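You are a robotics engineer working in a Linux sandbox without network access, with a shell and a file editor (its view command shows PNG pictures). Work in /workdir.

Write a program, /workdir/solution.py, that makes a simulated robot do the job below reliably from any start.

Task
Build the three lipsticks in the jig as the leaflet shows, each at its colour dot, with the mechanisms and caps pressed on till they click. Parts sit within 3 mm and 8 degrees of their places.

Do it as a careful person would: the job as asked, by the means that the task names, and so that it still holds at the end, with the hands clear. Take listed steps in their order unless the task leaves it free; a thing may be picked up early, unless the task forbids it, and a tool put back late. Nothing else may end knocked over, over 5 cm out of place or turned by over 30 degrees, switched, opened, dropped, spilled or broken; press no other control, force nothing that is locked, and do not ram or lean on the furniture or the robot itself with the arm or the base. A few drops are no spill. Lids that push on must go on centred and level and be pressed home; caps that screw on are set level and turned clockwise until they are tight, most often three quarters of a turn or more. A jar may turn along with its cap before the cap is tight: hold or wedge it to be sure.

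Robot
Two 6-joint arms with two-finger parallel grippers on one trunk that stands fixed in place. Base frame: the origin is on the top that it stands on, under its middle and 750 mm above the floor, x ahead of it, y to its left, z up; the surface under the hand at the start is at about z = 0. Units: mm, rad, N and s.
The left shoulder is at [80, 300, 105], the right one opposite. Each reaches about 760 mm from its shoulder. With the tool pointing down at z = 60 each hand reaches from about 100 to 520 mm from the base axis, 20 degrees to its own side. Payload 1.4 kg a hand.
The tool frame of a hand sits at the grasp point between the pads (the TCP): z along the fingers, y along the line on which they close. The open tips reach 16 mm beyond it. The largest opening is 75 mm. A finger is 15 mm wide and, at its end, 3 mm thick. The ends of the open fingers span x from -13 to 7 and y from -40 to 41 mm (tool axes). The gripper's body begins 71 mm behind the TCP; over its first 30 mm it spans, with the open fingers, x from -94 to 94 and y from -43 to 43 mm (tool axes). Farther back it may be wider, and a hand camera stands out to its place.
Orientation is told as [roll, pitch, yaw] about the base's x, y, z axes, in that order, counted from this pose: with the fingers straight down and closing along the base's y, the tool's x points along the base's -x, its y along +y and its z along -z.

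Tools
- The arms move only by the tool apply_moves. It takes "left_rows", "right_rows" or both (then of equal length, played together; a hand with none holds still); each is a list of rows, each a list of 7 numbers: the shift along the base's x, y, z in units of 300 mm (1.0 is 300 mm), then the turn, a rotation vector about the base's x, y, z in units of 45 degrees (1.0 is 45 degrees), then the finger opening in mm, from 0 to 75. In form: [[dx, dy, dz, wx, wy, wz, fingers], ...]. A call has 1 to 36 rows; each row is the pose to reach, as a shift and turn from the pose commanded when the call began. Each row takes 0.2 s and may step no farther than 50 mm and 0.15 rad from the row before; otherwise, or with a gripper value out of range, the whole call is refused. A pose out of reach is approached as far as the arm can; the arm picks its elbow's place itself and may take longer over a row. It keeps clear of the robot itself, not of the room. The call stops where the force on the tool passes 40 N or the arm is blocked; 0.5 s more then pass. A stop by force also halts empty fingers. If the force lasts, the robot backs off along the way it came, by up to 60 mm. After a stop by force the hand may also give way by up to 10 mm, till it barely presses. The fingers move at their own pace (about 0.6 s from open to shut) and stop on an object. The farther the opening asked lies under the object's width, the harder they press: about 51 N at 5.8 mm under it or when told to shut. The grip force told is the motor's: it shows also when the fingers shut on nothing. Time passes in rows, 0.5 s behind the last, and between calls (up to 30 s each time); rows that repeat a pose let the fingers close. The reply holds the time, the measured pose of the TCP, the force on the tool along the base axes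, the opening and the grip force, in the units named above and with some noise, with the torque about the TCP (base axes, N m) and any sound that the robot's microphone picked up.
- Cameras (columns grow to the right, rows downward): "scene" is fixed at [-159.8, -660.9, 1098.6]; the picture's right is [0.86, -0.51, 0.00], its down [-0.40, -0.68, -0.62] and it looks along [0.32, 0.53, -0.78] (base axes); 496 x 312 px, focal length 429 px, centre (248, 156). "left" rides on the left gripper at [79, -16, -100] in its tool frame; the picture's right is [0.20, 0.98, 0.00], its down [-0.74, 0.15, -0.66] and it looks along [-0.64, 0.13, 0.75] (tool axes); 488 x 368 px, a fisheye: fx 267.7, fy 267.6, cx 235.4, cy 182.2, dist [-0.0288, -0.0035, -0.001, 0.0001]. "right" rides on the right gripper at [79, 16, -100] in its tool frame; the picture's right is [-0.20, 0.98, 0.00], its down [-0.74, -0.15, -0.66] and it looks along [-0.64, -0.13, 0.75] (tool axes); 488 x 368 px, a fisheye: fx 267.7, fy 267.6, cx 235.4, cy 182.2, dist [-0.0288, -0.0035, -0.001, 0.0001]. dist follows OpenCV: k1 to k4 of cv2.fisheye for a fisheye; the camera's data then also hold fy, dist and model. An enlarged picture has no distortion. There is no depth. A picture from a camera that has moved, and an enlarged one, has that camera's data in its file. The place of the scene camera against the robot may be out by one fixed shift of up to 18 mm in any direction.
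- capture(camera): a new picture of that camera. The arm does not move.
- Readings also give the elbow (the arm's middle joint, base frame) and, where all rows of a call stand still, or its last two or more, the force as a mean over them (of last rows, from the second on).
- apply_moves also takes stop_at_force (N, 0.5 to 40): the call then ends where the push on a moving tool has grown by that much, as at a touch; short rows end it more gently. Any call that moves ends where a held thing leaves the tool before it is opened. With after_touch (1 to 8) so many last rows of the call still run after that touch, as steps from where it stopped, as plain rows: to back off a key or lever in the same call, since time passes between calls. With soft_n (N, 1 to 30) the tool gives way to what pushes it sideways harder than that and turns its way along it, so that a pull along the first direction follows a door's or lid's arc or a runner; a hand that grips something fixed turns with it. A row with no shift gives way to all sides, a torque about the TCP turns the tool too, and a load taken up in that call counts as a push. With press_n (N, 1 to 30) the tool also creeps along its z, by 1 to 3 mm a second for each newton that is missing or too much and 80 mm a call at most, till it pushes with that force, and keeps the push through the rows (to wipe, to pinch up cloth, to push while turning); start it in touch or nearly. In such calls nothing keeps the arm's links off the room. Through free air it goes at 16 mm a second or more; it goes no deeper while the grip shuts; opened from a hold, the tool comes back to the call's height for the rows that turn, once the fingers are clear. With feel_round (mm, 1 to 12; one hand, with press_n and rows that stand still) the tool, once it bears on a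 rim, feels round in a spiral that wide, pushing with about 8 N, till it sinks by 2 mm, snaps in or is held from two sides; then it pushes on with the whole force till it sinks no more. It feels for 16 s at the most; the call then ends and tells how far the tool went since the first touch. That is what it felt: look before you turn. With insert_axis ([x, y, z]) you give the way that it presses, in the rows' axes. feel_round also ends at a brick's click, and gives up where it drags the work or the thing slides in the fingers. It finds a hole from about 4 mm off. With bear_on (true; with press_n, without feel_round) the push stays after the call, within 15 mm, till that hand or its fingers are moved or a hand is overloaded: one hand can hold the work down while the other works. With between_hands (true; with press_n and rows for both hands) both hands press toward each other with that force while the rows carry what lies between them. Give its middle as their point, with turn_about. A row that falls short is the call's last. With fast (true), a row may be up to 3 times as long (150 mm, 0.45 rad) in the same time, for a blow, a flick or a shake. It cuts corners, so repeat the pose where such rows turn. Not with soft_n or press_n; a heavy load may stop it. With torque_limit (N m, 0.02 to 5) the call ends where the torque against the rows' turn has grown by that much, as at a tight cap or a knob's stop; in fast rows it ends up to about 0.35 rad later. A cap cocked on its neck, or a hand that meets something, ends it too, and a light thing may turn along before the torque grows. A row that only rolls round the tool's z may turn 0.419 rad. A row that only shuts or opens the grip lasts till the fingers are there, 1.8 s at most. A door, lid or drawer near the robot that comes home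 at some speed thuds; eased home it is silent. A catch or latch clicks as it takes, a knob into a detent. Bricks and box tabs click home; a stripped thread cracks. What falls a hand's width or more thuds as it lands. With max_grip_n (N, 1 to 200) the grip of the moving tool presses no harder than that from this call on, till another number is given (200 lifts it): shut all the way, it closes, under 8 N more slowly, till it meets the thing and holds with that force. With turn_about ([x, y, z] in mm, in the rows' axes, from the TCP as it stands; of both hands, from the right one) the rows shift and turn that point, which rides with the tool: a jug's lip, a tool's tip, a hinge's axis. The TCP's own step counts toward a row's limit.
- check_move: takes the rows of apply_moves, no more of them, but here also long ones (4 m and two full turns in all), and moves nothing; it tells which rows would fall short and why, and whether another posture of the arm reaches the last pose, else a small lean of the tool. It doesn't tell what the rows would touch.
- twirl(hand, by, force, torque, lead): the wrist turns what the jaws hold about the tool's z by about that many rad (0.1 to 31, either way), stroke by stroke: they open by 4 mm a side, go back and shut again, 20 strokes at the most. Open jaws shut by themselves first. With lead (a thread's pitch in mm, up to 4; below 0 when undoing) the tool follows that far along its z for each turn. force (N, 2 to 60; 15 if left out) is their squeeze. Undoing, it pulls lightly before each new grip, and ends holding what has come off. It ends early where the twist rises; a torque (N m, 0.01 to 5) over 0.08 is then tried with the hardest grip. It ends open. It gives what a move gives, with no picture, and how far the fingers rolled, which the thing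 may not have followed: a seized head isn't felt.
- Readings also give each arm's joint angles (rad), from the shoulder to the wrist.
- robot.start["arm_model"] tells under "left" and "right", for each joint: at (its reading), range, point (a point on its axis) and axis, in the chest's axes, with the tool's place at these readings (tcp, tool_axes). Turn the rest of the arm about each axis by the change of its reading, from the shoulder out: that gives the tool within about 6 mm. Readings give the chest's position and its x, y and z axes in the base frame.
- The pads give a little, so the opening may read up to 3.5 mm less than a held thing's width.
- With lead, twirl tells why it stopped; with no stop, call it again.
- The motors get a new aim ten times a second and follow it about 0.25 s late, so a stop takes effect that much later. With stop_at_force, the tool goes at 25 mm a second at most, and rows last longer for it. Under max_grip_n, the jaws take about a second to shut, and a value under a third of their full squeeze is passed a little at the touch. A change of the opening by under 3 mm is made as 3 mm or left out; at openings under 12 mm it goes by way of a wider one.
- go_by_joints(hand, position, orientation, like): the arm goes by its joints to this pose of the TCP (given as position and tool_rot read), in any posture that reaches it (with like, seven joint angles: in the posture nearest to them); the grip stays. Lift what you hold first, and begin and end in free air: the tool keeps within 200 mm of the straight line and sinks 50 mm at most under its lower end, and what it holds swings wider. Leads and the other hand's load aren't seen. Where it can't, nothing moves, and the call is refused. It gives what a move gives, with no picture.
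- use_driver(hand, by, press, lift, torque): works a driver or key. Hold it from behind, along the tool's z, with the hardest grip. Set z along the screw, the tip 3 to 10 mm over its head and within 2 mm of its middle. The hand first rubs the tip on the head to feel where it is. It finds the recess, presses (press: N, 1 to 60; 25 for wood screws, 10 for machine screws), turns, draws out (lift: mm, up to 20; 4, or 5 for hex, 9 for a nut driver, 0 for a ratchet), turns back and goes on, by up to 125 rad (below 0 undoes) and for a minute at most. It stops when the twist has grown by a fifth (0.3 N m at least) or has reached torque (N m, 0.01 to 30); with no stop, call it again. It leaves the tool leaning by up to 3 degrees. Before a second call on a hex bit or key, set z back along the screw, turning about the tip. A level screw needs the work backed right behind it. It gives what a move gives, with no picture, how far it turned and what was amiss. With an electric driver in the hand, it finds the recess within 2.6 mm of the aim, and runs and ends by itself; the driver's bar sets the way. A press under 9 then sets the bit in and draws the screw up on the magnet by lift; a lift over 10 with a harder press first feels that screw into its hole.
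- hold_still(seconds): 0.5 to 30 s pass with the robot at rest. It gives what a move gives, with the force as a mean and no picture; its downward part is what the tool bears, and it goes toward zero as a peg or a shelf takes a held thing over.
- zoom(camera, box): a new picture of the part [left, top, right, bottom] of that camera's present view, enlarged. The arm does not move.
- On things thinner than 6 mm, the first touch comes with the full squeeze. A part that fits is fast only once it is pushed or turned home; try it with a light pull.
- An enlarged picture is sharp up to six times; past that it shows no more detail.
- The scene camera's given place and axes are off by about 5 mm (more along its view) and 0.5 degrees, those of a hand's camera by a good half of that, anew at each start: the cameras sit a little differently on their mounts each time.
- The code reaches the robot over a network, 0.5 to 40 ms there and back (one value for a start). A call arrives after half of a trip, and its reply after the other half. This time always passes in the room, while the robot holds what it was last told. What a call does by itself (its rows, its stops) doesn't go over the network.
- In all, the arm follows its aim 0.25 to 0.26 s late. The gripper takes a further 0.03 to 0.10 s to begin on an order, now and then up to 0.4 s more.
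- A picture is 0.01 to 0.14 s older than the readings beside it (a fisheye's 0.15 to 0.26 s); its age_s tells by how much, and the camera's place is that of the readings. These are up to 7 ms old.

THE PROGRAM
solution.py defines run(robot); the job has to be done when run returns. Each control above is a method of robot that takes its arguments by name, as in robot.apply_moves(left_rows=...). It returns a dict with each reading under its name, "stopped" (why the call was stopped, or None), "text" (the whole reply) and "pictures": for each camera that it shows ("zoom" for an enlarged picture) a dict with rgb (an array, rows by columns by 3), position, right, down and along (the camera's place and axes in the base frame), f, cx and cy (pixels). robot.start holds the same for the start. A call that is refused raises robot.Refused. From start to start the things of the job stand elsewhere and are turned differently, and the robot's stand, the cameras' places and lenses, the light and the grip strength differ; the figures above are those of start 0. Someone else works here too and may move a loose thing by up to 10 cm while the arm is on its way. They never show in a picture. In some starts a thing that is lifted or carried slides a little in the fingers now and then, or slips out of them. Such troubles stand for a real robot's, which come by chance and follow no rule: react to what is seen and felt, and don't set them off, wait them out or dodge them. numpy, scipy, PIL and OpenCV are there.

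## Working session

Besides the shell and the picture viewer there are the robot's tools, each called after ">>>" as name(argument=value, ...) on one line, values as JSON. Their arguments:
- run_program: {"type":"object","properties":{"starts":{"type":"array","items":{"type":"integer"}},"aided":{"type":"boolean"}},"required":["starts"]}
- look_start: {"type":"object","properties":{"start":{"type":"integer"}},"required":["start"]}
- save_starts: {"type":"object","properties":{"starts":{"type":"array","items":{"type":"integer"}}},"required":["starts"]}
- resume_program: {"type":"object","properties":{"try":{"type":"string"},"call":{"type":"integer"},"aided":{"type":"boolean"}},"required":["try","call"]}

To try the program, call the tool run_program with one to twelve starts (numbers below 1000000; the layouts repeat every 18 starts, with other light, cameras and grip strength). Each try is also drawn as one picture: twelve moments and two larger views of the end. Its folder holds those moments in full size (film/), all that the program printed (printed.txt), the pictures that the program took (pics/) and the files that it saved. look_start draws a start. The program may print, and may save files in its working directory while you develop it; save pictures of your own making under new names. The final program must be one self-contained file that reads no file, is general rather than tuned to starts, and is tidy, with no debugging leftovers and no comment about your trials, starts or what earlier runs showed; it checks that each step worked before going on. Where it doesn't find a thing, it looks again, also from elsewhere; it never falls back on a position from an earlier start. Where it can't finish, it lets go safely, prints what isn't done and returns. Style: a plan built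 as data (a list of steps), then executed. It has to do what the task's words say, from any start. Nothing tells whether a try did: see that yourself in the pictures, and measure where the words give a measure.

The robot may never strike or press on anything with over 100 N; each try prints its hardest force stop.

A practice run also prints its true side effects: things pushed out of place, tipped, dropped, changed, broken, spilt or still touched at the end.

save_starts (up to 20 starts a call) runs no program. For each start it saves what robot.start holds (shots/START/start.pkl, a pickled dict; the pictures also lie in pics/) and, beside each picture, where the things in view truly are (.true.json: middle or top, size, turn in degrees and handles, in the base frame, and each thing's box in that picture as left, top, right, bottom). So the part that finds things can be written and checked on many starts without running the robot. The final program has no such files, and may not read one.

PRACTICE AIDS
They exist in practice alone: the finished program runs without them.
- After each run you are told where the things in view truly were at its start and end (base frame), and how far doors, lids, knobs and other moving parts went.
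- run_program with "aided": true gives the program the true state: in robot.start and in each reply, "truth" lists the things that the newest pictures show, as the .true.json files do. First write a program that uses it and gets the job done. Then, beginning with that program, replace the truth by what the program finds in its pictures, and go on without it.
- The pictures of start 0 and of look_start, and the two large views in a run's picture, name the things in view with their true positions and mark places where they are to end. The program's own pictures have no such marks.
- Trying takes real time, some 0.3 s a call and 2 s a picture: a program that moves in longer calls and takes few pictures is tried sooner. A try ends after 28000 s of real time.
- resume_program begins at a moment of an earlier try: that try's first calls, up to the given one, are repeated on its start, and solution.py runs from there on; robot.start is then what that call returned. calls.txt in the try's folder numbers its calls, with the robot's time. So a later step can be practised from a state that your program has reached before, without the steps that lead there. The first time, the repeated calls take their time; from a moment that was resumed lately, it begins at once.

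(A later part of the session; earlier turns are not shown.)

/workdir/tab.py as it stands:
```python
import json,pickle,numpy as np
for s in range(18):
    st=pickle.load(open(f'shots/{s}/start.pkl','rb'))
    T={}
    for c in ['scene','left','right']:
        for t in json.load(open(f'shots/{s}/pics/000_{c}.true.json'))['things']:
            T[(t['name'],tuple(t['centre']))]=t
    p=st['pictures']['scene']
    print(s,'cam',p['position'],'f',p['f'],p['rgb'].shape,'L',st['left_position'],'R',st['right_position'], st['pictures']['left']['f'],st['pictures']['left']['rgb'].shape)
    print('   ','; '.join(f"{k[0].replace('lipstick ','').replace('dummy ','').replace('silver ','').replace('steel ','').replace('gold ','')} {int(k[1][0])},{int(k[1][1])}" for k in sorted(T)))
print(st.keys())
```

```bash
cd /workdir; cat dev/src/30_vision.py dev/src/35_parts.py
```

```text
# ---------------------------------------------------------------- pictures

Fit = namedtuple('Fit', 'pose support count covariance')


def spread(shift, spin, axes=np.eye(3)):
    """Covariance of a pose from standard deviations along and about the given axes."""
    frame = np.kron(np.eye(2), axes)
    return frame @ np.diag(np.r_[np.broadcast_to(shift, 3), np.broadcast_to(spin, 3)] ** 2) @ frame.T


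def sample(image, pixels, method=cv2.INTER_LINEAR):
    """The image's values at (column, row) places of any array shape."""
    flat = np.clip(pixels.reshape(-1, 2) - 0.5, -9, 9999).astype(np.float32)
    padded = np.pad(flat, ((0, -len(flat) % 512), (0, 0))).reshape(-1, 512, 2)
    values = cv2.remap(image, padded, None, method).reshape(padded.shape[0] * 512, -1)
    return values[:len(flat)].reshape(pixels.shape[:-1] + (-1,))


def edge_field(image):
    """Edge direction at each pixel as (cos, sin) of the doubled angle of its normal. The length is
    near 1 on the crest of a clear edge. Also returns the gradient that counts as mere grain."""
    gx, gy = (cv2.Sobel(image, -1, *order) / 8 for order in ((1, 0), (0, 1)))
    xx, yy, xy = (gx * gx).sum(-1), (gy * gy).sum(-1), (gx * gy).sum(-1)
    grain = float(max(0.004, 2.5 * np.sqrt(np.percentile((xx + yy)[xx + yy > 0], 35))))
    crest = cv2.dilate(xx + yy, np.ones((5, 5))) + grain ** 2
    return np.dstack([(xx - yy) / crest, 2 * xy / crest]), grain


def doubled(normals):
    return np.stack([normals[..., 0] ** 2 - normals[..., 1] ** 2, 2 * normals[..., 0] * normals[..., 1]], -1)


def displacements(points, origin):
    """How each point moves with each of the six small changes of a pose about origin."""
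    swing = np.cross(np.eye(3), (points - origin)[:, None])
    return np.concatenate([np.broadcast_to(np.eye(3), swing.shape), swing], 1)


def shifts(x, y, z=(0.0,)):
    return np.pad(grid(x, y, z), ((0, 0), (0, 3)))


class Picture:
    """An undistorted picture, the pose of its camera and the bodies that stand before all else."""

    def __init__(self, data, camera, screens=()):
        self.camera, self.screens = camera, list(screens)
        self.f, self.centre = data['f'], np.array([data['cx'], data['cy']])
        self.image = cv2.GaussianBlur(data['rgb'].astype(np.float32) / 255, (0, 0), 0.9)
        self.size = np.array(self.image.shape[1::-1])
        self.field, self.grain = edge_field(self.image)
        self.smooth = {}

    def project(self, points):
        local = self.camera.inward(points)
        return self.centre + self.f * local[..., :2] / np.maximum(local[..., 2:], 1.0)

    def scale(self, point):
        """Pixels to a millimetre at the point."""
        return self.f / max(self.camera.inward(point)[2], 1.0)

    def ground(self, pixels, height):
        """Where the rays of the pixels meet a level plane."""
        rays = np.insert((np.asarray(pixels, float) - self.centre) / self.f, 2, 1.0, -1) @ self.camera.R.T
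        return self.camera.p + rays * (self.camera.p[2] - height) / np.maximum(-rays[..., 2:], 0.35)

    def shows(self, points, others=()):
        pixels = self.project(points)
        seen = ((pixels > 4) & (pixels < self.size - 4)).all(-1)
        for body in [*self.screens, *others]:
            seen[seen] = ~blocked(points[seen], self.camera.p, body)
        return seen

    def colour(self, points):
        return np.median(sample(self.image, self.project(points)), 0)

    def outline(self, bodies, others=()):
        """The edges of the bodies that this picture should show."""
        edges = np.vstack([placed(shape.outline(pose.inward(self.camera.p)), pose) for shape, pose in bodies])
        solid = [body for body in bodies if isinstance(body.shape, (Turned, Jig))]
        return edges[self.shows(edges[:, :3], [*solid, *others])]

    def linearise(self, edges, origin):
        """Pixels and normals of the edges, and how the pixels follow a change of pose about origin."""
        points = edges[:, :3]
        pixels = self.project(points)
        rates = np.stack([(self.project(points + 0.01 * way) - pixels) / 0.01 for way in np.eye(3)], -2)
        along = unit(np.einsum('ni,nij->nj', edges[:, 3:], rates))
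        return pixels, along[:, ::-1] * [1, -1], displacements(points, origin) @ rates

    def probe(self, pixels, normals, reach):
        """Distance along each normal to the likeliest edge, and how clear that edge is (0 to 1)."""
        steps = span(reach + 1, 0.5)
        places = pixels[:, None] + normals[:, None] * steps[:, None]
        values = sample(self.image, places, cv2.INTER_CUBIC)
        slope, steps = np.linalg.norm(values[:, 2:] - values[:, :-2], axis=-1), steps[1:-1]
        left, mid, right = slope[:, :-2], slope[:, 1:-1], slope[:, 2:]
        agree = unit(sample(self.field, places[:, 2:-2])) @ doubled(normals)[..., None]
        clear = (mid >= left) * (mid >= right) * np.clip(2 * agree[..., 0] - 0.8, 0, 1)
        clear = clear * mid ** 2 / (mid ** 2 + self.grain ** 2)
        best = np.argmax(clear * mid ** 0.3 * np.exp(-(steps[1:-1] / reach) ** 2), 1)
        left, mid, right, clear = (a[np.arange(len(pixels)), best] for a in (left, mid, right, clear))
        return steps[best + 1] + 0.25 * (left - right) / np.minimum(left - 2 * mid + right, -1e-9), clear

    def scores(self, edges, origin, changes, step):
        """How well the edges lie on the picture after each of the changes of pose about origin,
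        which are a step apart."""
        blur = float(np.clip(np.round(0.8 * step * self.scale(origin)) / 2, 1.5, 6))
        edges = edges[::max(1, len(edges) // 70)]
        wanted = doubled(self.linearise(edges, origin)[1]).astype(np.float32) / len(edges)
        local = self.camera.inward(edges[:, :3]).astype(np.float32)
        moves = (displacements(edges[:, :3], origin) @ self.camera.R).astype(np.float32)
        if blur not in self.smooth:
            self.smooth[blur] = cv2.GaussianBlur(self.field, (0, 0), blur)
        scores = []
        for some in np.array_split(changes.astype(np.float32), len(changes) // 3000 + 1):
            points = local + np.tensordot(some, moves, (1, 1))
            pixels = self.centre.astype(np.float32) + points[..., :2] * (self.f / np.maximum(points[..., 2:], 1))
            scores.append(np.tensordot(sample(self.smooth[blur], pixels), wanted))
        return np.concatenate(scores)

    def fit(self, bodies, prior, others=(), changes=None, step=1.5):
        """Moves the bodies as one onto the picture's edges. The pose is that of the first body and
        prior is its covariance. The changes are searched first, and the best may be a step off.
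        Support is the share of the edges that the picture bears out."""
        expected = pose = bodies[0].pose
        riders = [Body(shape, expected.inverse() @ own) for shape, own in bodies]
        stiffness, scale = np.linalg.inv(prior), self.scale(pose.p)
        sharpness = max(0.4, 0.06 * scale)

        def edges_at(where):
            return self.outline([Body(shape, where @ own) for shape, own in riders], others)

        edges = edges_at(pose)
        if changes is not None and len(edges) >= 12:
            pose = pose.nudged(changes[np.argmax(self.scores(edges, pose.p, changes, step))])
            edges = edges_at(pose)
        if len(edges) < 12:
            return Fit(expected, 0.0, len(edges), prior)
        own = placed(edges, pose.inverse())
        worth = min(1.0, 60 / len(edges)) / sharpness ** 2
        for reach in np.geomspace(max(4.0, step * scale), 3.75 * sharpness, 6):
            pixels, normals, rates = self.linearise(placed(own, pose), pose.p)
            offset, clear = self.probe(pixels, normals, reach)
            rates = (rates @ normals[..., None])[..., 0]
            change, pull = np.zeros(6), stiffness @ pose.change_to(expected)
            for _ in range(4):
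                miss = offset - rates @ change
                weight = worth * clear / (1 + (miss / (0.35 * reach)) ** 2)
                information = stiffness + rates.T @ (rates * weight[:, None])
                change = np.linalg.solve(information, pull + rates.T @ (weight * offset))
            pose = pose.nudged(change)
        support = float(np.mean(clear * np.exp(-(miss / (3 * sharpness)) ** 2)))
        return Fit(pose, support, len(edges), np.linalg.inv(information))

    def from_above(self, height, step):
        """The edge field of a level plane as seen from above, and the place of each of its cells."""
        corners = self.ground(grid([0, self.size[0]], [0, self.size[1]]), height)
        low = np.maximum(corners.min(0)[:2], [-50, -750])
        high = np.maximum(np.minimum(corners.max(0)[:2], [620, 750]), low + 10 * step)
        x, y = np.meshgrid(np.arange(low[0], high[0], step), np.arange(low[1], high[1], step))
        places = np.dstack([x, y, np.full_like(x, height)])
        pixels = self.project(places)
        inside = ((pixels > 2) & (pixels < self.size - 2)).all(-1)
        top = sample(self.image, np.clip(pixels, 1, self.size - 1))
        return edge_field(top)[0] * inside[..., None].astype(np.float32), places


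def match(top_field, edges, step):
    """How well flat edges, given about their origin, meet the field at each of its cells."""
    cells = np.round(edges[:, :2] / step).astype(int)
    half = np.abs(cells).max(0)
    kernel = np.zeros((2 * half[1] + 1, 2 * half[0] + 1, 2), np.float32)
    np.add.at(kernel, (cells[:, 1] + half[1], cells[:, 0] + half[0]), -doubled(edges[:, 3:5]) / len(edges))
    return sum(cv2.filter2D(top_field[..., k], -1, kernel[..., k], borderType=cv2.BORDER_CONSTANT) for k in (0, 1))


def peaks(scores, count, apart):
    """Indices of the highest local maxima."""
    rows, columns = np.nonzero(scores >= cv2.dilate(scores, np.ones((apart, apart))))
    order = np.argsort(-scores[rows, columns])[:count]
    return list(zip(rows[order], columns[order]))


def find_jig(picture):
    """Searches a whole picture, whose camera may be some degrees off, for the jig."""
    step, guesses = 2.0, []
    top_field, places = picture.from_above(JIG.TOP, step)
    top_field = cv2.GaussianBlur(top_field, (0, 0), 1.2)
    for yaw, size in grid(span(24, 4) * DEG, 1 + span(0.12, 0.04)):
        spin = turn(UP * yaw)
        scores = match(top_field, np.c_[JIG.outline()[:, :3] @ spin.T * size, JIG.outline()[:, 3:] @ spin.T], step)
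        for cell in peaks(scores, 2, 15):
            place = picture.camera.p + (places[cell] - picture.camera.p) / size
            guesses.append((scores[cell], Pose(place, spin)))
    guesses.sort(key=lambda guess: -guess[0])
    fits = [picture.fit([Body(JIG, pose)], spread(20.0, 5 * DEG), step=7.0) for _, pose in guesses[:8]]
    return max(fits, key=lambda fit: fit.support * min(1, fit.count / 250))
# ---------------------------------------------------------------- finding parts

@dataclass(eq=False)
class Part:
    kind: str
    colour: str
    pose: Pose
    support: float = 1.0

    @property
    def shape(self):
        return SHAPES[self.kind]

    @property
    def body(self):
        return Body(self.shape, self.pose)

    @property
    def middle(self):
        return self.pose.outward(self.shape.middle)

    @property
    def top(self):
        return self.pose.outward(UP * self.shape.height)

    def __str__(self):
        return f'{self.colour} {self.kind}'.strip()


def colour_name(rgb, surroundings):
    hue, saturation, value = cv2.cvtColor(np.float32([[rgb]]), cv2.COLOR_RGB2HSV).ravel()
    if saturation * value < 0.18 * value + 0.03:
        return 'black' if value < 0.52 * surroundings.max() else 'steel'
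    if hue > 315 or hue < 16:
        return 'red' if saturation > 0.56 else 'pink'
    bands = [(62, 'gold'), (162, 'green'), (198, 'teal'), (250, 'blue'), (315, 'purple')]
    return next(name for limit, name in bands if hue <= limit)


def appearance(picture, kind, pose):
    """The colour of a part that is fitted at the pose, or None if the thing there is not of this kind."""
    shape = SHAPES[kind]

    def rings(radii, heights):
        return picture.colour(pose.outward(np.vstack([circle(UP * z, r, 16)[:, :3] for r, z in grid(radii, heights)])))

    around = rings([shape.radius + 9], [0])
    if kind == 'bullet':
        name = colour_name(rings([2], [18, 22, 26, 30]), around)
        return name if name in ('pink', 'red', 'purple') else None
    core, rim = rings([2, 3.5, 5], [shape.height]), rings([shape.rim], [shape.height])
    hollow = core.sum() < 0.52 * rim.sum()
    name = colour_name(rim if kind in ('collar', 'mechanism') else core, around)
    if kind in ('base', 'cap'):
        name = 'red' if name == 'pink' else name
        return name if name in ('red', 'black', 'teal') and hollow == (kind == 'base') else None
    fitting = {'weight': name == 'steel' and not hollow, 'collar': name == 'gold',
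               'mechanism': name in ('steel', 'black', 'blue', 'green')}
    return '' if fitting[kind] else None


def in_full_view(picture, shape, pose, others=()):
    ends = np.vstack([circle(UP * z, shape.radius, 12)[:, :3] for z in (0, shape.height)])
    return picture.shows(pose.outward(ends), others).mean() > 0.85


def guesses_for(picture, shape, stance, count):
    """The likeliest poses in a whole picture for a part whose pose over the origin is stance."""
    tile, offsets = 60.0, span(34, 2.0)
    seen = picture.ground(grid(*np.linspace(10, picture.size - 10, 12).T), stance.outward(shape.middle)[2])
    seen = seen[np.linalg.norm(seen - picture.camera.p, axis=-1) < 480]
    guesses = []
    for x, y in np.unique(np.round(seen[:, :2] / tile), axis=0) * tile:
        pose = stance.shifted([x, y, 0])
        edges = placed(shape.visible_outline(pose.inward(picture.camera.p)), pose)
        scores = picture.scores(edges, pose.p, shifts(offsets, offsets), 2.0).reshape(len(offsets), -1)
        guesses += [(scores[i, j], pose.shifted([offsets[i], offsets[j], 0])) for i, j in peaks(scores, 4, 7)
                    if 0 < min(i, j) and max(i, j) < len(offsets) - 1]
    return sorted(guesses, key=lambda guess: -guess[0])[:count]


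def fit_standing(picture, shape, guess, reach=6.0, others=()):
    """Fits a part that stands upright within reach of the guess."""
    prior = spread([3.0, 3.0, 2.0], [1 * DEG, 1 * DEG, 0.1 * DEG])
    return picture.fit([Body(shape, guess)], prior, others, shifts(span(reach, 0.75), span(reach, 0.75)), step=1.0)


def recognise(picture, kind, guess):
    """The upright part of this kind that stands near the guess, if there is one. Its support is
    the lower the farther away it was seen."""
    if not in_full_view(picture, SHAPES[kind], guess):
        return None
    fit = fit_standing(picture, SHAPES[kind], guess)
    colour = appearance(picture, kind, fit.pose) if fit.support > 0.5 else None
    remoteness = max(0.0, np.linalg.norm(fit.pose.p - picture.camera.p) - 240) / 700
    return None if colour is None else Part(kind, colour, Pose(fit.pose.p), fit.support - remoteness)


def standing_parts(picture):
    """The upright parts that a picture may show."""
    found = [recognise(picture, kind, guess) for kind, shape in SHAPES.items()
             for score, guess in guesses_for(picture, shape, Pose(UP * (kind != 'bullet') * TRAY_FLOOR), 10)
             if score > 0.06]
    return [part for part in found if part]


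def distinct(parts, place, apart):
    """The parts, best first, without those whose place is too near to that of a better one."""
    kept = []
    for part in sorted(parts, key=lambda part: -part.support):
        if all(np.linalg.norm(place(part) - place(other)) > apart for other in kept):
            kept.append(part)
    return kept
```

```bash
cd /workdir; cat dev/src/40_arm.py dev/src/50_room.py
```

```text
# ---------------------------------------------------------------- arms

def camera_pose(data):
    axes = np.c_[data['right'], data['down'], data['along']]
    return Pose(data['position'], turn(rotation_vector(axes)))


def ball(centre, radius):
    """Points that mark out a ball, to be framed in a picture."""
    return centre + radius * unit(grid([-1, 0, 1], [-1, 0, 1], [-1, 0, 1]))


class Misreading:
    """How the tool's true pose follows from the joint readings. Each joint has an offset and sags
    under the hand's weight; at the start pose the position and the sag read as zeroed."""
    USUAL = np.array([[0] * 6, [0, 0.18, 0.23, 0.15, 0.35, 0], [0] * 6]) * DEG
    SCATTER = np.array([[0.4, 0.5, 0.5, 2.2, 1.4, 2.2], [0, 0.06, 0.08, 0.2, 0.3, 0],
                        [1.5 / DEG] * 3 + [0.2] * 3]) * DEG

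    def __init__(self, chain, deviations=0.0):
        self.chain = chain
        self.offsets, self.sag, slack = self.USUAL + self.SCATTER * deviations
        play = self.play(chain.home)
        spin = turn(slack[3:] - (play - self.offsets) @ chain.axes)
        self.anchor = Pose(chain.tool.p + slack[:3] - spin @ chain.links(chain.home + play)[0].p, spin)

    def play(self, q):
        tool, points, axes = self.chain.links(q)
        weight = (tool @ Pose([-30, 0, -110])).p[..., None, :]
        return self.offsets - self.sag * (np.cross(weight - points, UP) * axes).sum(-1) / 100

    def pose_at(self, q):
        return self.anchor @ self.chain.links(q + self.play(q))[0]

    def joints_for(self, poses):
        """The joint readings at which the tool has these poses, and their margin to any limit."""
        q, solved = self.chain.solve(self.anchor.inverse() @ poses)
        q = q - self.play(q)
        return q, np.where(solved, self.chain.margin(q), -1.0)


class Arm:
    """One arm. Its poses are the true ones, as far as its misreading is known."""
    CRUISE, INNER, OUTER = 138.0, 180.0, 330.0
    WIDE = 75.0

    def __init__(self, robot, side):
        self.robot, self.side, self.inward = robot, side, -1 if side == 'left' else 1
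        self.chain = Chain(robot.start['arm_model'][side], robot.start['chest position'])
        self.reply, self.lens = robot.start, robot.start['pictures'][side]
        self.nominal = self.mount = self.told.inverse() @ camera_pose(self.lens)
        self.model, self.opening, self.load = Misreading(self.chain), self.WIDE, None

    def reading(self, name):
        return np.array(self.reply[f'{self.side}_{name}'], float)

    @property
    def told(self):
        spin = Rotation.from_euler('xyz', self.reading('tool_rot')).as_matrix()
        return Pose(self.reading('position'), spin @ attitude(0.0, 0.0))

    @property
    def pose(self):
        return self.model.pose_at(self.chain.solve(self.told)[0])

    def margin(self, poses):
        return self.model.joints_for(poses)[1]

    def told_for(self, poses):
        return self.chain.links(self.model.joints_for(poses)[0])[0]

    def rows(self, changes):
        rows = [[*change[:3] / 300, *change[3:] / (45 * DEG), self.opening] for change in changes]
        return {f'{self.side}_rows': np.array(rows).tolist()}

    def send(self, changes, **options):
        self.reply = self.robot.apply_moves(**self.rows(changes), **options)
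        return self.reply

    def follow(self, poses, **options):
        """Moves through the poses and rests at the last. Returns why it was stopped, if it was."""
        wanted, done = self.told_for(poses), 0
        while done < len(wanted.p):
            ahead = np.vstack([np.zeros(6), self.told.change_to(wanted[done:done + 18])])
            rows = []
            for a, b in zip(ahead, ahead[1:]):
                count = int(max(np.linalg.norm((b - a)[:3]) / 45, np.linalg.norm((b - a)[3:]) / 0.14)) + 1
                rows += list(np.linspace(a, b, count + 1)[1:])
            if self.send(rows + rows[-1:], **options)['stopped']:
                return self.reply['stopped']
            done += 18
        return None

    def glide(self, goal, step=30.0, **options):
        """Moves straight to the goal."""
        return self.follow(straight(self.pose, goal, step), **options)

    def ease(self, goal, gain, **options):
        """Moves to the goal's height, and makes up for a share of all other error. Each move scatters
        a little, and a full correction would only add to that."""
        here = self.pose
        change = here.change_to(goal)
        return self.glide(here.nudged(change * [gain, gain, 1, gain, gain, gain]), **options)

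    def settle(self, goal, tolerance, **options):
        """Glides to the goal, and again until the soft joints have come near enough."""
        for gain in (1.0, 0.7, 0.7, 0.7):
            stopped = self.ease(goal, gain, **options)
            if stopped:
                raise Setback(f'the {self.side} arm was stopped: {stopped}')
            miss = self.pose.change_to(goal)
            if np.linalg.norm(miss[:3]) < tolerance and np.linalg.norm(miss[3:]) < tolerance * DEG:
                return
        if np.linalg.norm(miss[:3]) > tolerance + 4:
            raise Setback(f'the {self.side} arm stays {np.linalg.norm(miss[:3]):.0f} mm short of its goal')

    def bear_down(self, start, distance, force, for_click=False):
        """Lowers the tool from about the start pose by the distance, or till it presses with the
        force or a click is heard. The soft joints store the push like a spring, so it is then taken
        back. Returns how far the tool got and whether there was a click."""
        def aim_between(first, last, error=np.zeros(6)):
            depths = np.linspace(first, last, int(abs(last - first) / 3) + 2)
            poses = self.told_for(start.nudged(np.outer(depths, [0, 0, -1, 0, 0, 0])))
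            changes = poses[0].change_to(poses[1:]) + error
            return self.send([*changes, changes[-1]])

        aside = self.pose.change_to(start) * [1, 1, 0, 0, 0, 0]
        asked = gone = start.p[2] - self.pose.p[2]
        resting, clicked, stopped = self.reading('wrist_force')[2], False, None
        while (not (clicked or stopped) and (for_click or gone < distance - 0.6) and asked - gone < 2.8 * force + 5
               and self.reading('wrist_force')[2] - resting < force):
            step = np.clip(max(distance - gone, 0.6 * (asked - gone)), 2.0, 9.0)
            reply = aim_between(asked, asked + step, aside * (not for_click))
            asked, gone, aside = asked + step, start.p[2] - self.pose.p[2], 0 * aside
            clicked, stopped = 'snap' in reply['text'] or 'click' in reply['text'], reply['stopped']
        if asked - gone > 4 and not stopped:
            aim_between(asked, gone + 2.5)
        return gone, clicked

    def station(self, bearing, radius, height, tilt):
        """A pose that faces straight away from the arm's foot."""
        return Pose(np.r_[self.chain.foot + radius * np.array([np.cos(bearing), np.sin(bearing)]), height],
                    attitude(bearing, tilt))

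    def raised(self, pose):
        """The pose lifted to where the hand and its load clear everything on the table, away from
        the arm's foot and leaning outward as little as the wrist then needs."""
        if pose.p[2] > self.CRUISE - 6:
            return pose
        radius, bearing = self.chain.polar(pose.p)
        outward = np.array([np.cos(bearing), np.sin(bearing), 0])
        shift = UP * (self.CRUISE - pose.p[2]) + outward * max(0.0, self.INNER - radius)
        leans = np.outer(np.arange(0, 41, 4) * DEG, np.cross(outward, UP))
        options = pose.nudged(np.c_[np.tile(shift, (len(leans), 1)), leans])
        return options[np.argmax(np.minimum(self.margin(options), 0.04))]

    def climb(self, pose):
        """Poses from the pose straight up out of the parts, and on to the raised pose."""
        clear = pose.shifted(UP * max(0.0, 88 - pose.p[2]))
        return joined(straight(pose, clear), straight(clear, self.raised(pose)))

    def arc(self, start, goal):
        """Poses from start to goal that swing round the arm's foot, drawn in so as to pass the leaflet."""
        def in_polar(pose, limit):
            radius, bearing = self.chain.polar(pose.p)
            spin = Rotation.from_matrix(turn(-UP * bearing) @ pose.R @ attitude(0.0, 0.0))
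            return np.array([min(radius, limit), bearing, pose.p[2], *spin.as_euler('zyx')])

        limit = self.OUTER if np.linalg.norm(goal.p - start.p) > 40 else np.inf
        knots = [in_polar(start, np.inf), in_polar(start, limit), in_polar(goal, limit), in_polar(goal, np.inf)]
        way = [knots[0]]
        for a, b in zip(knots, knots[1:]):
            change = abs(b - a)
            length = np.linalg.norm(change[:3] * [1, max(a[0], b[0]), 1])
            count = int(np.ceil(max(length / 35, (change[1] + np.linalg.norm(change[3:])) / 0.13)))
            way += list(np.linspace(a, b, count + 1)[1:])
        radius, bearing, height, *angles = np.transpose(way)
        spin = Rotation.from_euler('zyx', np.transpose(angles)).as_matrix()
        return Pose(np.c_[self.chain.foot + (radius * [np.cos(bearing), np.sin(bearing)]).T, height],
                    turn(np.outer(bearing, UP)) @ spin @ attitude(0.0, 0.0))

    def rise(self):
        if self.pose.p[2] < self.CRUISE - 6:
            self.follow(self.climb(self.pose))

    def swing_over(self, goal):
        """Rises and swings to over the goal, or to the goal itself if that is high enough."""
        self.rise()
        stopped = self.follow(self.arc(self.pose, self.raised(goal)))
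        if stopped:
            raise Setback(f'the {self.side} arm was stopped on its way: {stopped}')

    def travel(self, goal):
        """Rises, swings over and comes down on the goal."""
        self.swing_over(goal)
        self.settle(goal, 4.0)

    def can_reach(self, goal, spare):
        """Whether the robot finds the way to the goal clear of its own body, with so much to spare."""
        self.rise()
        ends = joined(goal.shifted(UP * 45), goal)
        nearer = ends.shifted(np.r_[spare * unit(self.chain.foot - goal.p[:2]), 0])
        way = joined(self.arc(self.pose, self.raised(goal))[::-2][::-1], ends[0], nearer)
        text = self.robot.check_move(**self.rows(self.told.change_to(self.told_for(way))))['text']
        short = re.search(r'fall short: row [\d, ]*?(\d+) \(', text)
        return 'body' not in text and not (short and int(short[1]) > len(way.p) - 3)

    def set_fingers(self, opening):
        self.opening = opening
        self.send(np.zeros((3, 6)))
        return float(self.reading('width'))

    def look(self, points):
        """An enlarged picture that holds the points. It carries the tool's pose and the joint readings."""
        local = (self.pose @ self.mount).inward(points)
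        angle = np.arctan2(np.hypot(*local[:, :2].T), local[:, 2])[:, None]
        pixels = [self.lens['cx'], self.lens['cy']] + self.lens['f'] * angle * unit(local[:, :2])
        size = np.array(self.lens['rgb'].shape[1::-1])
        low = np.clip(pixels.min(0), 0, size - 30)
        high = np.clip(pixels.max(0), low + 30, size)
        data = self.robot.zoom(camera=self.side, box=[*map(float, low), *map(float, high)])['pictures']['zoom']
        q = self.chain.solve(camera_pose(data) @ self.nominal.inverse())[0]
        tool = self.model.pose_at(q)
        picture = Picture(data, tool @ self.mount, [Body(Fingers(float(self.reading('width'))), tool)])
        picture.tool, picture.joints = tool, q
        return picture


# ---------------------------------------------------------------- the room

def hand_points(opening):
    """Points on the outside of the fingers, the gripper's body and the camera, in the tool's frame."""
    z, across, out, side = grid([17, 12, 6, -2, -11, -25, -45], np.linspace(0, 1, 5), [0, 1], [-1, 1]).T
    thick = np.interp(z, [-45, -11, 17], [21, 7.5, 3])
    fingers = np.c_[5.5 + across * (0.9 * z - 27), side * (opening / 2 + out * thick), z]
    return np.vstack([fingers, grid([-94, -44, 8], [-50, 0, 50], [-71, -130]), ball([86, 0, -108], 36)])


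class Room:
    """What is known of the table: the jig, the parts that lie about and the three stacks in the jig."""
    WALL_GAP, WORK_REACH = 560.0, 410.0

    def __init__(self, arms):
        self.arms, self.jig, self.leaflet = arms, None, None
        self.loose, self.trays, self.stacks, self.holes = [], [], [[], [], []], {}

    def built(self, jig):
        """The parts of the stacks, which are kept in the jig's frame, for a jig at this pose."""
        return [Part(part.kind, part.colour, jig @ part.pose) for stack in self.stacks for part in stack]

    def seat(self, hole, height):
        return self.jig @ Pose(JIG.HOLES[hole] + UP * height)

    def parts(self):
        return self.loose + self.built(self.jig)

    def update(self, picture):
        """Brings the list of loose parts in line with a picture."""
        known, seen = self.parts(), standing_parts(picture)
        for part in [part for part in self.loose if np.linalg.norm(part.pose.p - picture.camera.p) < 300]:
            others = [other.body for other in known if other is not part]
            twins = [twin for twin in seen if str(twin) == str(part) and np.linalg.norm(twin.pose.p - part.pose.p) < 20]
            if twins:
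                part.pose = max(twins, key=lambda twin: twin.support).pose
            elif (in_full_view(picture, part.shape, part.pose, others)
                  and fit_standing(picture, part.shape, part.pose, 7.0).support < 0.33):
                self.loose.remove(part)
        rivals = distinct(seen + self.parts(), lambda part: picture.ground(picture.project(part.top), 30.0), 11.0)
        seen = [part for part in rivals if part in seen and self.is_free(part.pose.p)]
        self.loose = distinct(seen + self.loose, lambda part: part.pose.p[:2], 16.0)

    def is_free(self, place):
        """Whether a loose part of this job can stand at the place."""
        x, y, _ = self.jig.inward(place)
        on_jig = abs(x + 4) < 36 and abs(y) < 116
        return abs(y) < self.WORK_REACH and not on_jig and self.leaflet_gap(place) > -30 * (not self.leaflet)

    def leaflet_gap(self, points):
        """Distance from the leaflet, or from anywhere that it may be as long as it has not been seen."""
        x, y, _ = np.moveaxis((self.leaflet or self.jig @ LEAFLET.USUAL).inward(points), -1, 0)
        ahead, aside = (0, 0) if self.leaflet else (35, 110)
        return np.maximum(-x - ahead, abs(y) - aside - LEAFLET.CORNERS[1, 1])

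    def furniture_gap(self, points):
        """Distance of the points from the leaflet, the wall and the trunk."""
        return np.min([self.leaflet_gap(points), self.WALL_GAP - self.jig.inward(points)[..., 1],
                       np.linalg.norm(points[..., :2] + 0.2 * points[..., 2:] * [1, 0], axis=-1) - 40], 0)

    def elbow_room(self, arm, points):
        """Distance of a hand's points from the furniture and, roughly, from the arms' feet."""
        return np.min([self.furniture_gap(points)] + [
            np.linalg.norm(points[..., :2] - each.chain.foot, axis=-1) - (42 if each is arm else 90)
            for each in self.arms], 0)

    def clutter_gap(self, points, but_at=(0, 0)):
        """Distance of the points from the parts, each taken as a column that stands on the table,
        but for those at the given place."""
        gap = np.full(points.shape[:-1], 99.0)
        for part in self.parts():
            if np.linalg.norm(part.pose.p[:2] - but_at[:2]) > 3:
                upright = abs(part.pose.axis[2]) > 0.9
                radius = part.shape.radius if upright else part.shape.reach
                top = part.middle[2] + (part.shape.height / 2 if upright else part.shape.radius)
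                beside = np.linalg.norm(points[..., :2] - part.middle[:2], axis=-1) - radius
                gap = np.minimum(gap, np.maximum(beside, points[..., 2] - top))
        return gap

    def viewpoint(self, arm, target, swing=0.0, tilt=10 * DEG, distance=270.0):
        """A safe pose near the wanted kind that shows the target clear of the fingers, and its cost."""
        swings, tilts, distances = grid(span(90, 15) * DEG, np.arange(0, 51, 10) * DEG, np.arange(220, 521, 30)).T
        R = attitude(arm.chain.polar(target)[1] + swings, tilts)
        ray = unit(np.array([-0.3, -arm.mount.p[1] / 300, 1.0]))
        poses = Pose(target - (R @ (arm.mount.p + distances[:, None] * ray)[..., None])[..., 0], R)
        cost = (((swings - swing) / (50 * DEG)) ** 2 + ((tilts - tilt) / (20 * DEG)) ** 2
                + ((distances - distance) / 60) ** 2)
        points = (poses[:, None] @ Pose(hand_points(arm.WIDE))).p
        radius, bearing = arm.chain.polar(poses.p)
        safe = ((arm.margin(poses) > 0.05) & (poses.p[:, 2] > arm.CRUISE - 5) & (radius > 150)
                & (abs(bearing) < 85 * DEG) & (self.elbow_room(arm, points).min(-1) > 30))
        cost = np.where(safe, cost, np.inf)
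        return poses[np.argmin(cost)], cost.min()

    def allows(self, arm, goal, spare=0.0):
        """Whether the arm can go to the goal, and leave it again, without touching furniture or itself."""
        over = arm.raised(goal)
        way = joined(arm.climb(goal), arm.arc(over, arm.station(arm.chain.polar(goal.p)[1], 250, over.p[2], 0.0)))
        if self.leaflet_gap((way[:, None] @ Pose(hand_points(42.0))).p).min() < 8:
            return False
        self.make_way_for(arm)
        return arm.can_reach(goal, spare)

    def make_way_for(self, arm):
        """Draws the other arm back to its own side."""
        other = self.arms[arm is self.arms[0]]
        for bearing in -other.inward * np.array([40, 25, 10, 0]) * DEG:
            rest = other.station(bearing, 210, 180, 15 * DEG)
            if self.jig and self.furniture_gap(rest.outward(hand_points(arm.WIDE))).min() > 10:
                break
        if np.linalg.norm(other.pose.p - rest.p) > 40:
            other.swing_over(rest)
```

```bash
cd /workdir; cat dev/src/55_calibration.py dev/src/60_search.py; cat dev/tail_rec.py dev/tail_go.py; cat dev/show.py
```

```text
# ---------------------------------------------------------------- calibration

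class Calibration:
    """Finds each camera's place on its hand from the fingers, and the errors of the joints and
    the place of the jig from sightings of the jig."""

    def __init__(self, room):
        self.room, self.fingers, self.solutions, self.dots = room, {}, {}, []
        self.sightings = {arm: [] for arm in room.arms}

    def measure_mount(self, arm):
        picture = arm.look(arm.pose.outward(grid([-30, 8], [-58, 58], [-25, 22])))
        fingers = Body(picture.screens.pop().shape, Pose(np.zeros(3)))
        picture.camera = arm.nominal
        changes = shifts(span(9, 0.6), span(7, 0.6), span(9, 0.6))
        fit = picture.fit([fingers], spread(4.0, 0.4 * DEG), changes=changes, step=0.6)
        if fit.support < 0.4:
            raise Setback(f'the {arm.side} camera does not show its fingers clearly')
        self.fingers[arm] = fit.pose, np.linalg.cholesky(fit.covariance + spread(0.3, 0.1 * DEG))
        arm.mount = fit.pose.inverse() @ arm.nominal

    def learn(self, arm, picture, fit):
        """Adds a sighting, and fits the arm's errors and the jig's place to all that the arm has seen."""
        to_camera = np.kron(np.eye(2), picture.camera.R.T)
        covariance = to_camera @ (fit.covariance + spread(0.5, 0.15 * DEG)) @ to_camera.T
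        seen = picture.camera.inverse() @ fit.pose
        self.sightings[arm].append((picture.joints, seen.p, seen.R, np.linalg.inv(np.linalg.cholesky(covariance))))
        joints, places, turns, whiten = map(np.array, zip(*self.sightings[arm]))
        fingers, looseness = self.fingers[arm]

        def unpack(x):
            jig = Pose([fit.pose.p[0] + 50 * x[0], fit.pose.p[1] + 50 * x[1], JIG.TOP], turn(UP * x[2]))
            mount = fingers.nudged(looseness @ x[21:]).inverse() @ arm.nominal
            return jig, Misreading(arm.chain, x[3:21].reshape(3, 6)), mount

        def misfit(x):
            jig, model, mount = unpack(x)
            miss = ((model.pose_at(joints) @ mount).inverse() @ jig).change_to(Pose(places, turns))
            miss = (whiten @ miss[..., None]).ravel()
            return np.r_[x, miss / (1 + (miss / 3) ** 2) ** 0.25]

        self.solutions[arm] = least_squares(misfit, self.solutions.get(arm, np.zeros(27)), ftol=1e-3).x
        self.room.jig, arm.model, arm.mount = unpack(self.solutions[arm])

    def sight(self, arm, points):
        """Looks for the jig in a picture of the points, and learns from it if it shows."""
        picture = arm.look(points)
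        fit = find_jig(picture)
        if fit.support < 0.55 or fit.count < 150:
            return False
        self.learn(arm, picture, fit)
        self.read_dots(picture, fit.pose)
        return True

    def read_dots(self, picture, jig):
        """Names the holes by their dots: the reddest one, the one most unlike it and the third."""
        dots = [jig.outward(circle(dot, 3.5, 16)[:, :3]) for dot in JIG.DOTS]
        if picture.shows(np.vstack(dots)).all():
            self.dots.append([picture.colour(dot) for dot in dots])
            red, green, blue = np.median(self.dots, 0).T
            self.room.holes = dict(zip(('teal', 'black', 'red'), np.argsort(2 * red - green - blue)))

    def discover(self):
        for bearing, arm in product(np.array([35, 0, 65]) * DEG, self.room.arms):
            self.room.make_way_for(arm)
            arm.swing_over(arm.station(bearing * arm.inward, 210, 190, 15 * DEG))
            if arm not in self.fingers:
                self.measure_mount(arm)
            if self.sight(arm, arm.pose.outward(grid([-140, 60], [-200, 200], [200]))):
                return
        raise Setback('the jig is nowhere to be seen')

    def perform(self, arm):
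        """Sights the jig from several sides."""
        self.room.make_way_for(arm)
        for swing, tilt, distance in [(0, 20, 330), (-50, 10, 270), (0, 0, 250), (50, 10, 270), (0, 40, 300)]:
            pose, cost = self.room.viewpoint(arm, self.room.jig.p, swing * DEG, tilt * DEG, distance)
            if cost < np.inf:
                arm.swing_over(pose)
                if arm not in self.fingers:
                    self.measure_mount(arm)
                self.sight(arm, self.room.jig.outward(JIG.CORNERS * 1.25))


# ---------------------------------------------------------------- searching

def find_leaflet(room):
    """Measures where the leaflet stands, so that the hands can work close to it."""
    usual = room.jig @ LEAFLET.USUAL
    arm = min(room.arms, key=lambda arm: arm.chain.polar(usual.p)[0])
    bearing = arm.chain.polar(usual.p)[1]
    room.make_way_for(arm)
    arm.swing_over(arm.station(bearing, 230, 230, 50 * DEG))
    picture = arm.look(usual.outward(LEAFLET.CORNERS * [1, 1.5, 1.1]))
    x, y, yaw = grid(span(44, 4), span(40, 4), span(12, 2) * DEG).T
    prior = spread([20, 20, 3], np.array([0.5, 3, 4]) * DEG)
    fit = max((picture.fit([Body(LEAFLET, usual.shifted([0, aside, 0]))], prior,
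                           changes=np.c_[x, y, np.zeros((len(x), 3)), yaw], step=8.0) for aside in (-80, 0, 80)),
              key=lambda fit: fit.support)
    room.leaflet = fit.pose if fit.support > 0.4 else None


def look_at(room, spot, swing=0.0):
    """A picture of the table round a spot, from the arm that has the best view, if either has one."""
    (pose, cost), arm = min(((room.viewpoint(arm, spot, swing), arm) for arm in room.arms),
                            key=lambda option: option[0][1])
    if cost == np.inf:
        return None
    room.make_way_for(arm)
    arm.swing_over(pose)
    return arm.look(spot + grid([-85, 85], [-90, 90], [-20, 30]))


def survey(room, enough, near=None):
    """Looks over the table, outward from a place, and again from other sides, until it has seen enough."""
    for swing, shift in [(0, 0), (45, 55), (-45, -55)]:
        spots = [np.array([x + shift / 2, room.jig.p[1] + y + shift, 20.0])
                 for k, y in enumerate(span(340, 170)) for x in [110, 270, 430][::(-1) ** k]]
        if near is not None:
            spots = [np.r_[near[:2], 20.0]] + sorted(spots, key=lambda spot: np.linalg.norm(spot - near))
        for spot in spots:
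            picture = look_at(room, spot, swing * DEG)
            if picture:
                room.update(picture)
            if near is not None and enough():
                return
        if enough():
            return
# ---- development only: recording
import pickle, time as _time, re as _re, os as _os, traceback as _tb
np.set_printoptions(suppress=True, precision=2, linewidth=200)
_VIEWS, _TAG, _LAST, _N = [], [''], {}, [0]
def log(*a, **k): print(*a, file=open('log.txt', 'a'))
class _Spy:
    def __init__(s, robot): s.r, s.start, s.Refused = robot, robot.start, robot.Refused
    def __getattr__(s, name):
        def call(**kw):
            _N[0] += 1
            out = getattr(s.r, name)(**kw); _LAST[name] = out
            if out.get('truth'): _LAST['truth'] = out['truth']
            if name != 'zoom': open('texts.txt', 'a').write(f'#{_N[0]} {name} {[(k, v) for k, v in kw.items() if "rows" not in k]}\n{out["text"]}\n')
            return out
        return call
_look = Arm.look
def _rec_look(self, points):
    pic = _look(self, points)
    r = _LAST['zoom']; d = r['pictures']['zoom']
    pic.index = len(_VIEWS)
    pic.rgb = d['rgb']
    _VIEWS.append(dict(side=self.side, f=d['f'], cx=d['cx'], cy=d['cy'], png=cv2.imencode('.png', d['rgb'])[1], cam=(pic.camera.p, pic.camera.R), call=_N[0],
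                       tool=(pic.tool.p, pic.tool.R), q=pic.joints, width=float(self.reading('width')), truth=r.get('truth'), tag=_TAG[0], fits=[]))
    return pic
Arm.look = _rec_look
def _name(shape): return next((k for k, v in SHAPES.items() if v is shape), type(shape).__name__)
_fit = Picture.fit
def _rec_fit(self, bodies, prior, others=(), changes=None, step=1.5):
    import sys
    f = _fit(self, bodies, prior, others, changes, step)
    who = sys._getframe(1).f_code.co_name
    if who in ('fit_standing', '<genexpr>', '<listcomp>'): who = sys._getframe(2).f_code.co_name
    if who not in ('recognise', 'update', 'find_jig', 'measure_mount') and hasattr(self, 'index'):
        move = f.pose @ bodies[0].pose.inverse()
        pack = lambda bs: [(_name(s), p.p.copy(), p.R.copy()) for s, p in bs]
        _VIEWS[self.index]['fits'].append(dict(who=who, before=pack(bodies), after=pack([Body(s, move @ p) for s, p in bodies]), others=pack(others), prior=prior, support=f.support, cov=f.covariance))
        c = bodies[0].pose.change_to(f.pose)
        log(f'    v{self.index} {who} {_name(bodies[0].shape)} sup {f.support:.2f} n {f.count} px/mm {self.scale(f.pose.p):.1f} moved', c[:3], c[3:] / DEG, 'sd', np.sqrt(np.diag(f.covariance))[:3])
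    return f
Picture.fit = _rec_fit
_send = Arm.send
def _rec_send(self, changes, **options):
    before = self.pose
    r = _send(self, changes, **options)
    c = before.change_to(self.pose)
    extra = ' '.join(l for l in r['text'].splitlines() if _re.search('sound|heard|click|thud|felt|slid|slip|left the', l, _re.I))
    if np.linalg.norm(changes[-1][:3]) < 60 or r['stopped'] or extra:
        log(f'  #{_N[0]} {self.side[0]} x{len(changes)} ask', changes[-1][:3], 'got', c[:3], 'F', self.reading('wrist_force'), 'w', self.reading('width'), options or '', r['stopped'] or '', extra[:200])
    return r
Arm.send = _rec_send
_pick = pick
def pick(room, g):
    t = g.stance @ g.hold
    log(f'  PICK {g.part} {g.part.pose.p.round()} {g.arm.side} tilt {np.degrees(np.arctan2(g.hold.R[0, 2], -g.hold.R[2, 2])):.0f} swing {np.degrees(wrap(np.arctan2(-t.R[0, 1], t.R[1, 1]) - g.arm.chain.polar(t.p)[1])):.0f} cost {g.cost:.1f} call {_N[0]}')
    return _pick(room, g)
def _save(**more):
    pickle.dump(dict(views=_VIEWS, **more), open('views.pkl', 'wb'))
class _Dump(pickle.Pickler):
    def persistent_id(s, o):
        if isinstance(o, _Spy): return 'robot'
        if isinstance(o, type) and o.__name__ in globals() and globals()[o.__name__] is o and o.__module__ == Pose.__module__: return 'class ' + o.__name__
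class _Load(pickle.Unpickler):
    def persistent_load(s, k): return s.robot if k == 'robot' else globals()[k[6:]]
def _checkpoint(room, k):
    replies = [(a.reply, a.lens) for a in room.arms]
    for a in room.arms: a.reply, a.lens = None, dict(a.lens, rgb=np.zeros(a.lens['rgb'].shape[:2] + (0,)))
    _Dump(open(f'ck{k:02d}.pkl', 'wb')).dump((room, _N[0]))
    for a, (r, l) in zip(room.arms, replies): a.reply, a.lens = r, l
def _restore(robot, path):
    u = _Load(open(path, 'rb')); u.robot = robot
    room, _N[0] = u.load()
    for a in room.arms: a.reply = robot.start
    return room
def _find_checkpoint(robot):
    import glob
    here = np.r_[robot.start['left_position'], robot.start['right_position']]
    for name, k, call in RESUME:
        text = open(f'/workdir/runs/{name}/texts.txt').read()
        places = [[eval(x) for x in _re.findall(side + r'_position: (\[.*\])', block)] for block in _re.split(r'^#(?=\d+ )', text, flags=_re.M)[1:] if int(block.split()[0]) <= call for side in ('left', 'right')]
        last = [p for p in places if p][-2:]
        if np.abs(np.r_[last[0][0], last[1][0]] - here).max() < 3: return name, k
    raise RuntimeError('no checkpoint')
def run(robot):
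    robot = _Spy(robot)
    try:
        if RESUME:
            name, first = _find_checkpoint(robot)
            room = _restore(robot, f'/workdir/runs/{name}/ck{first:02d}.pkl')
        else:
            room, first = Room([Arm(robot, side) for side in ('left', 'right')]), 0
            _TAG[0] = 'prepare'
            prepare(room)
            log('holes', room.holes, 'leaflet', room.leaflet and room.leaflet.p)
            log('PARTS', *[f'{p} {p.pose.p.round()} {p.support:.2f};' for p in room.loose])
        for k, step in list(enumerate(PLAN))[first:LAST]:
            _checkpoint(room, k)
            _TAG[0] = f'{k} {step.kind}'
            log(f'STEP {k} {step} at call {_N[0]}')
            carry_out(room, step)
    except Setback as e:
        print('GAVE UP', e)
    except Exception:
        _tb.print_exc()
    finally:
        _save()
"""show.py run v1 v2 ... : recorded views with their fits drawn"""
from ds import *
def shape(n): return SHAPES.get(n) or {'Jig':JIG,'Leaflet':LEAFLET}[n]
def bodies(L): return [Body(shape(n),Pose(p,R)) for n,p,R in L]
def render(D,i,plain=False):
    v=D['views'][i];p=pic(v);im=p.rgb.copy()
    for f,c in zip([] if plain else v.get('fits',[]),[(255,255,0),(0,255,255),(255,0,255)]*9):
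        for u in p.project(p.outline(bodies(f['after']),bodies(f['others']))[:,:3]): cv2.circle(im,tuple(int(x) for x in u),1,c,-1)
    return label(im,f"v{i} {v['tag']} "+' '.join('%.2f'%f['support'] for f in v.get('fits',[])))
def folder(r): return glob.glob(f'/workdir/runs/{r}*')[0]
if __name__=='__main__':
    D=load(folder(sys.argv[1]));ids=[]
    for a in sys.argv[2:]:
        ids+=list(range(int(a.split(':')[0]),int(a.split(':')[1])+1)) if ':' in a else [int(a)]
    n=len(ids);sheet([render(D,i) for i in ids],min(n,3 if n<7 else 4),scale=1.0 if n<4 else 0.8 if n<7 else 0.65)
```

```bash
cd /workdir; ls runs/029_start2 runs/029_start2/film | head -60; grep -E "STEP|PICK|SETBACK|PARTS|holes" runs/029_start2/log.txt | cut -c1-260; cat runs/029_start2/printed.txt
```

```text
runs/029_start2:
calls.txt
ck00.pkl
ck01.pkl
ck02.pkl
ck03.pkl
ck04.pkl
ck05.pkl
ck06.pkl
ck07.pkl
ck08.pkl
ck09.pkl
ck10.pkl
ck11.pkl
ck12.pkl
ck13.pkl
ck14.pkl
ck15.pkl
ck16.pkl
ck17.pkl
film
film.png
log.txt
pics
printed.txt
solution.py
texts.txt
views.pkl

runs/029_start2/film:
00_0s.png
01_28s.png
02_77s.png
03_108s.png
04_150s.png
05_216s.png
06_268s.png
07_373s.png
08_462s.png
09_570s.png
10_785s.png
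11_849s.png
holes {'teal': np.int64(2), 'black': np.int64(1), 'red': np.int64(0)} leaflet [ 495.91 -193.67   -2.6 ]
PARTS mechanism [ 374. -236.    6.] 0.81; red bullet [ 174. -112.   -2.] 0.80; weight [ 264. -310.    3.] 0.78; collar [ 330. -355.    5.] 0.77; mechanism [ 390. -347.    5.] 0.77; mechanism [ 382. -291.    5.] 0.77; teal base [187. 197.   4.] 0.77; collar [ 3
STEP 0 Step(kind='base', colour='red', dot='red') at call 74
  PICK red base [203. 146.   3.] left tilt 5 swing -3 cost 0.1 call 75
STEP 1 Step(kind='base', colour='black', dot='black') at call 101
  PICK black base [214.  91.   4.] left tilt 10 swing 4 cost 0.1 call 103
STEP 2 Step(kind='base', colour='teal', dot='teal') at call 136
  PICK teal base [187. 197.   3.] left tilt 15 swing -42 cost 0.7 call 138
STEP 3 Step(kind='weight', colour='', dot='red') at call 166
  PICK weight [ 272. -365.    4.] right tilt 10 swing -3 cost 0.1 call 170
STEP 4 Step(kind='weight', colour='', dot='black') at call 197
  PICK weight [ 263. -310.    3.] right tilt 5 swing 13 cost 0.1 call 199
STEP 5 Step(kind='weight', colour='', dot='teal') at call 226
  PICK weight [ 255. -254.    3.] right tilt 5 swing -13 cost 0.1 call 228
STEP 6 Step(kind='mechanism', colour='', dot='red') at call 268
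  PICK mechanism [ 374. -236.    6.] right tilt 10 swing -2 cost 0.3 call 270
STEP 7 Step(kind='mechanism', colour='', dot='black') at call 316
  PICK mechanism [ 382. -291.    5.] right tilt 10 swing -2 cost 0.3 call 318
STEP 8 Step(kind='mechanism', colour='', dot='teal') at call 357
  PICK mechanism [ 390. -346.    5.] right tilt 10 swing -2 cost 0.3 call 359
STEP 9 Step(kind='bullet', colour='pink', dot='red') at call 393
  PICK pink bullet [424. -46.   2.] right tilt 15 swing -5 cost 1.0 call 395
STEP 10 Step(kind='bullet', colour='red', dot='black') at call 423
  PICK red bullet [ 174. -112.   -2.] right tilt 10 swing 1 cost 0.1 call 424
STEP 11 Step(kind='bullet', colour='purple', dot='teal') at call 462
  PICK purple bullet [ 342. -106.   -1.] right tilt 10 swing -25 cost 0.5 call 463
STEP 12 Step(kind='collar', colour='', dot='red') at call 493
  PICK collar [ 315. -244.    4.] right tilt 10 swing -2 cost 0.1 call 494
STEP 13 Step(kind='collar', colour='', dot='black') at call 530
  PICK collar [ 330. -355.    5.] right tilt 10 swing 2 cost 0.1 call 532
STEP 14 Step(kind='collar', colour='', dot='teal') at call 563
  PICK collar [260. 156.   2.] right tilt 15 swing -16 cost 1.6 call 565
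STEP 15 Step(kind='cap', colour='red', dot='red') at call 597
  PICK red cap [330. 115.   4.] left tilt 10 swing 4 cost 0.3 call 600
STEP 16 Step(kind='cap', colour='black', dot='black') at call 648
  PICK black cap [306. 223.   1.] left tilt 15 swing 18 cost 0.3 call 650
STEP 17 Step(kind='cap', colour='teal', dot='teal') at call 698
  PICK teal cap [319. 169.   3.] left tilt 20 swing -3 cost 0.5 call 700
```

View /workdir/runs/029_start2/film.png

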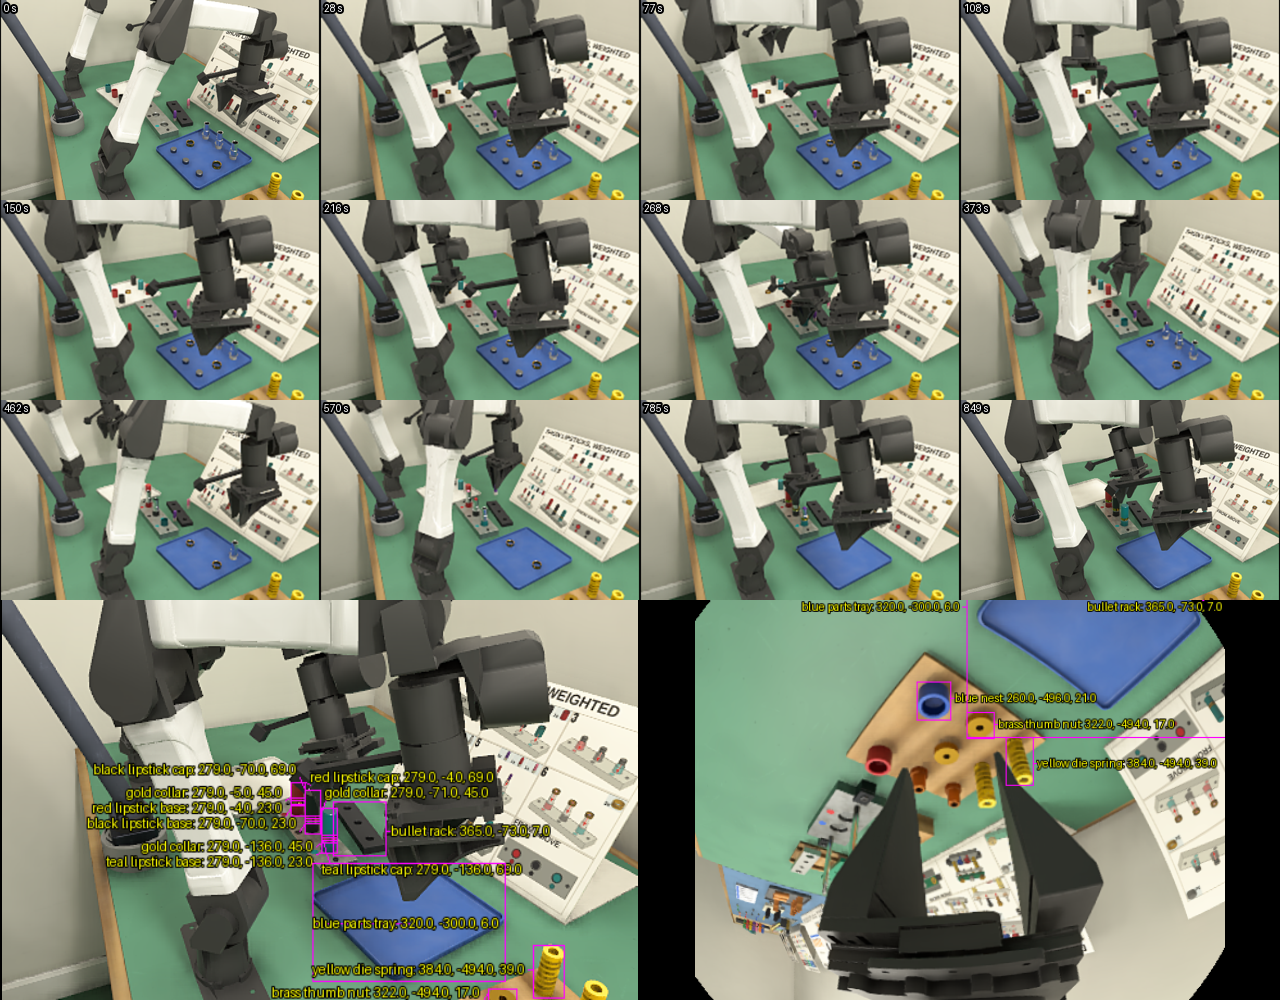

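```bash
cd /workdir; grep PARTS runs/029_start2/log.txt | tr ';' '\n'; python dev/tab.py 2>/dev/null | head -40 | cut -c1-250
```

```text
PARTS mechanism [ 374. -236.    6.] 0.81
 red bullet [ 174. -112.   -2.] 0.80
 weight [ 264. -310.    3.] 0.78
 collar [ 330. -355.    5.] 0.77
 mechanism [ 390. -347.    5.] 0.77
 mechanism [ 382. -291.    5.] 0.77
 teal base [187. 197.   4.] 0.77
 collar [ 314. -245.    5.] 0.76
 weight [ 256. -254.    2.] 0.75
 weight [ 272. -365.    4.] 0.74
 purple bullet [ 342. -106.   -1.] 0.65
 pink bullet [424. -46.   2.] 0.64
 red base [203. 146.   3.] 0.62
 teal cap [318. 168.   2.] 0.61
 black cap [306. 223.   1.] 0.59
 black base [214.  91.   4.] 0.58
 collar [258. 162.   3.] 0.57
 red cap [331. 113.   1.] 0.51
```

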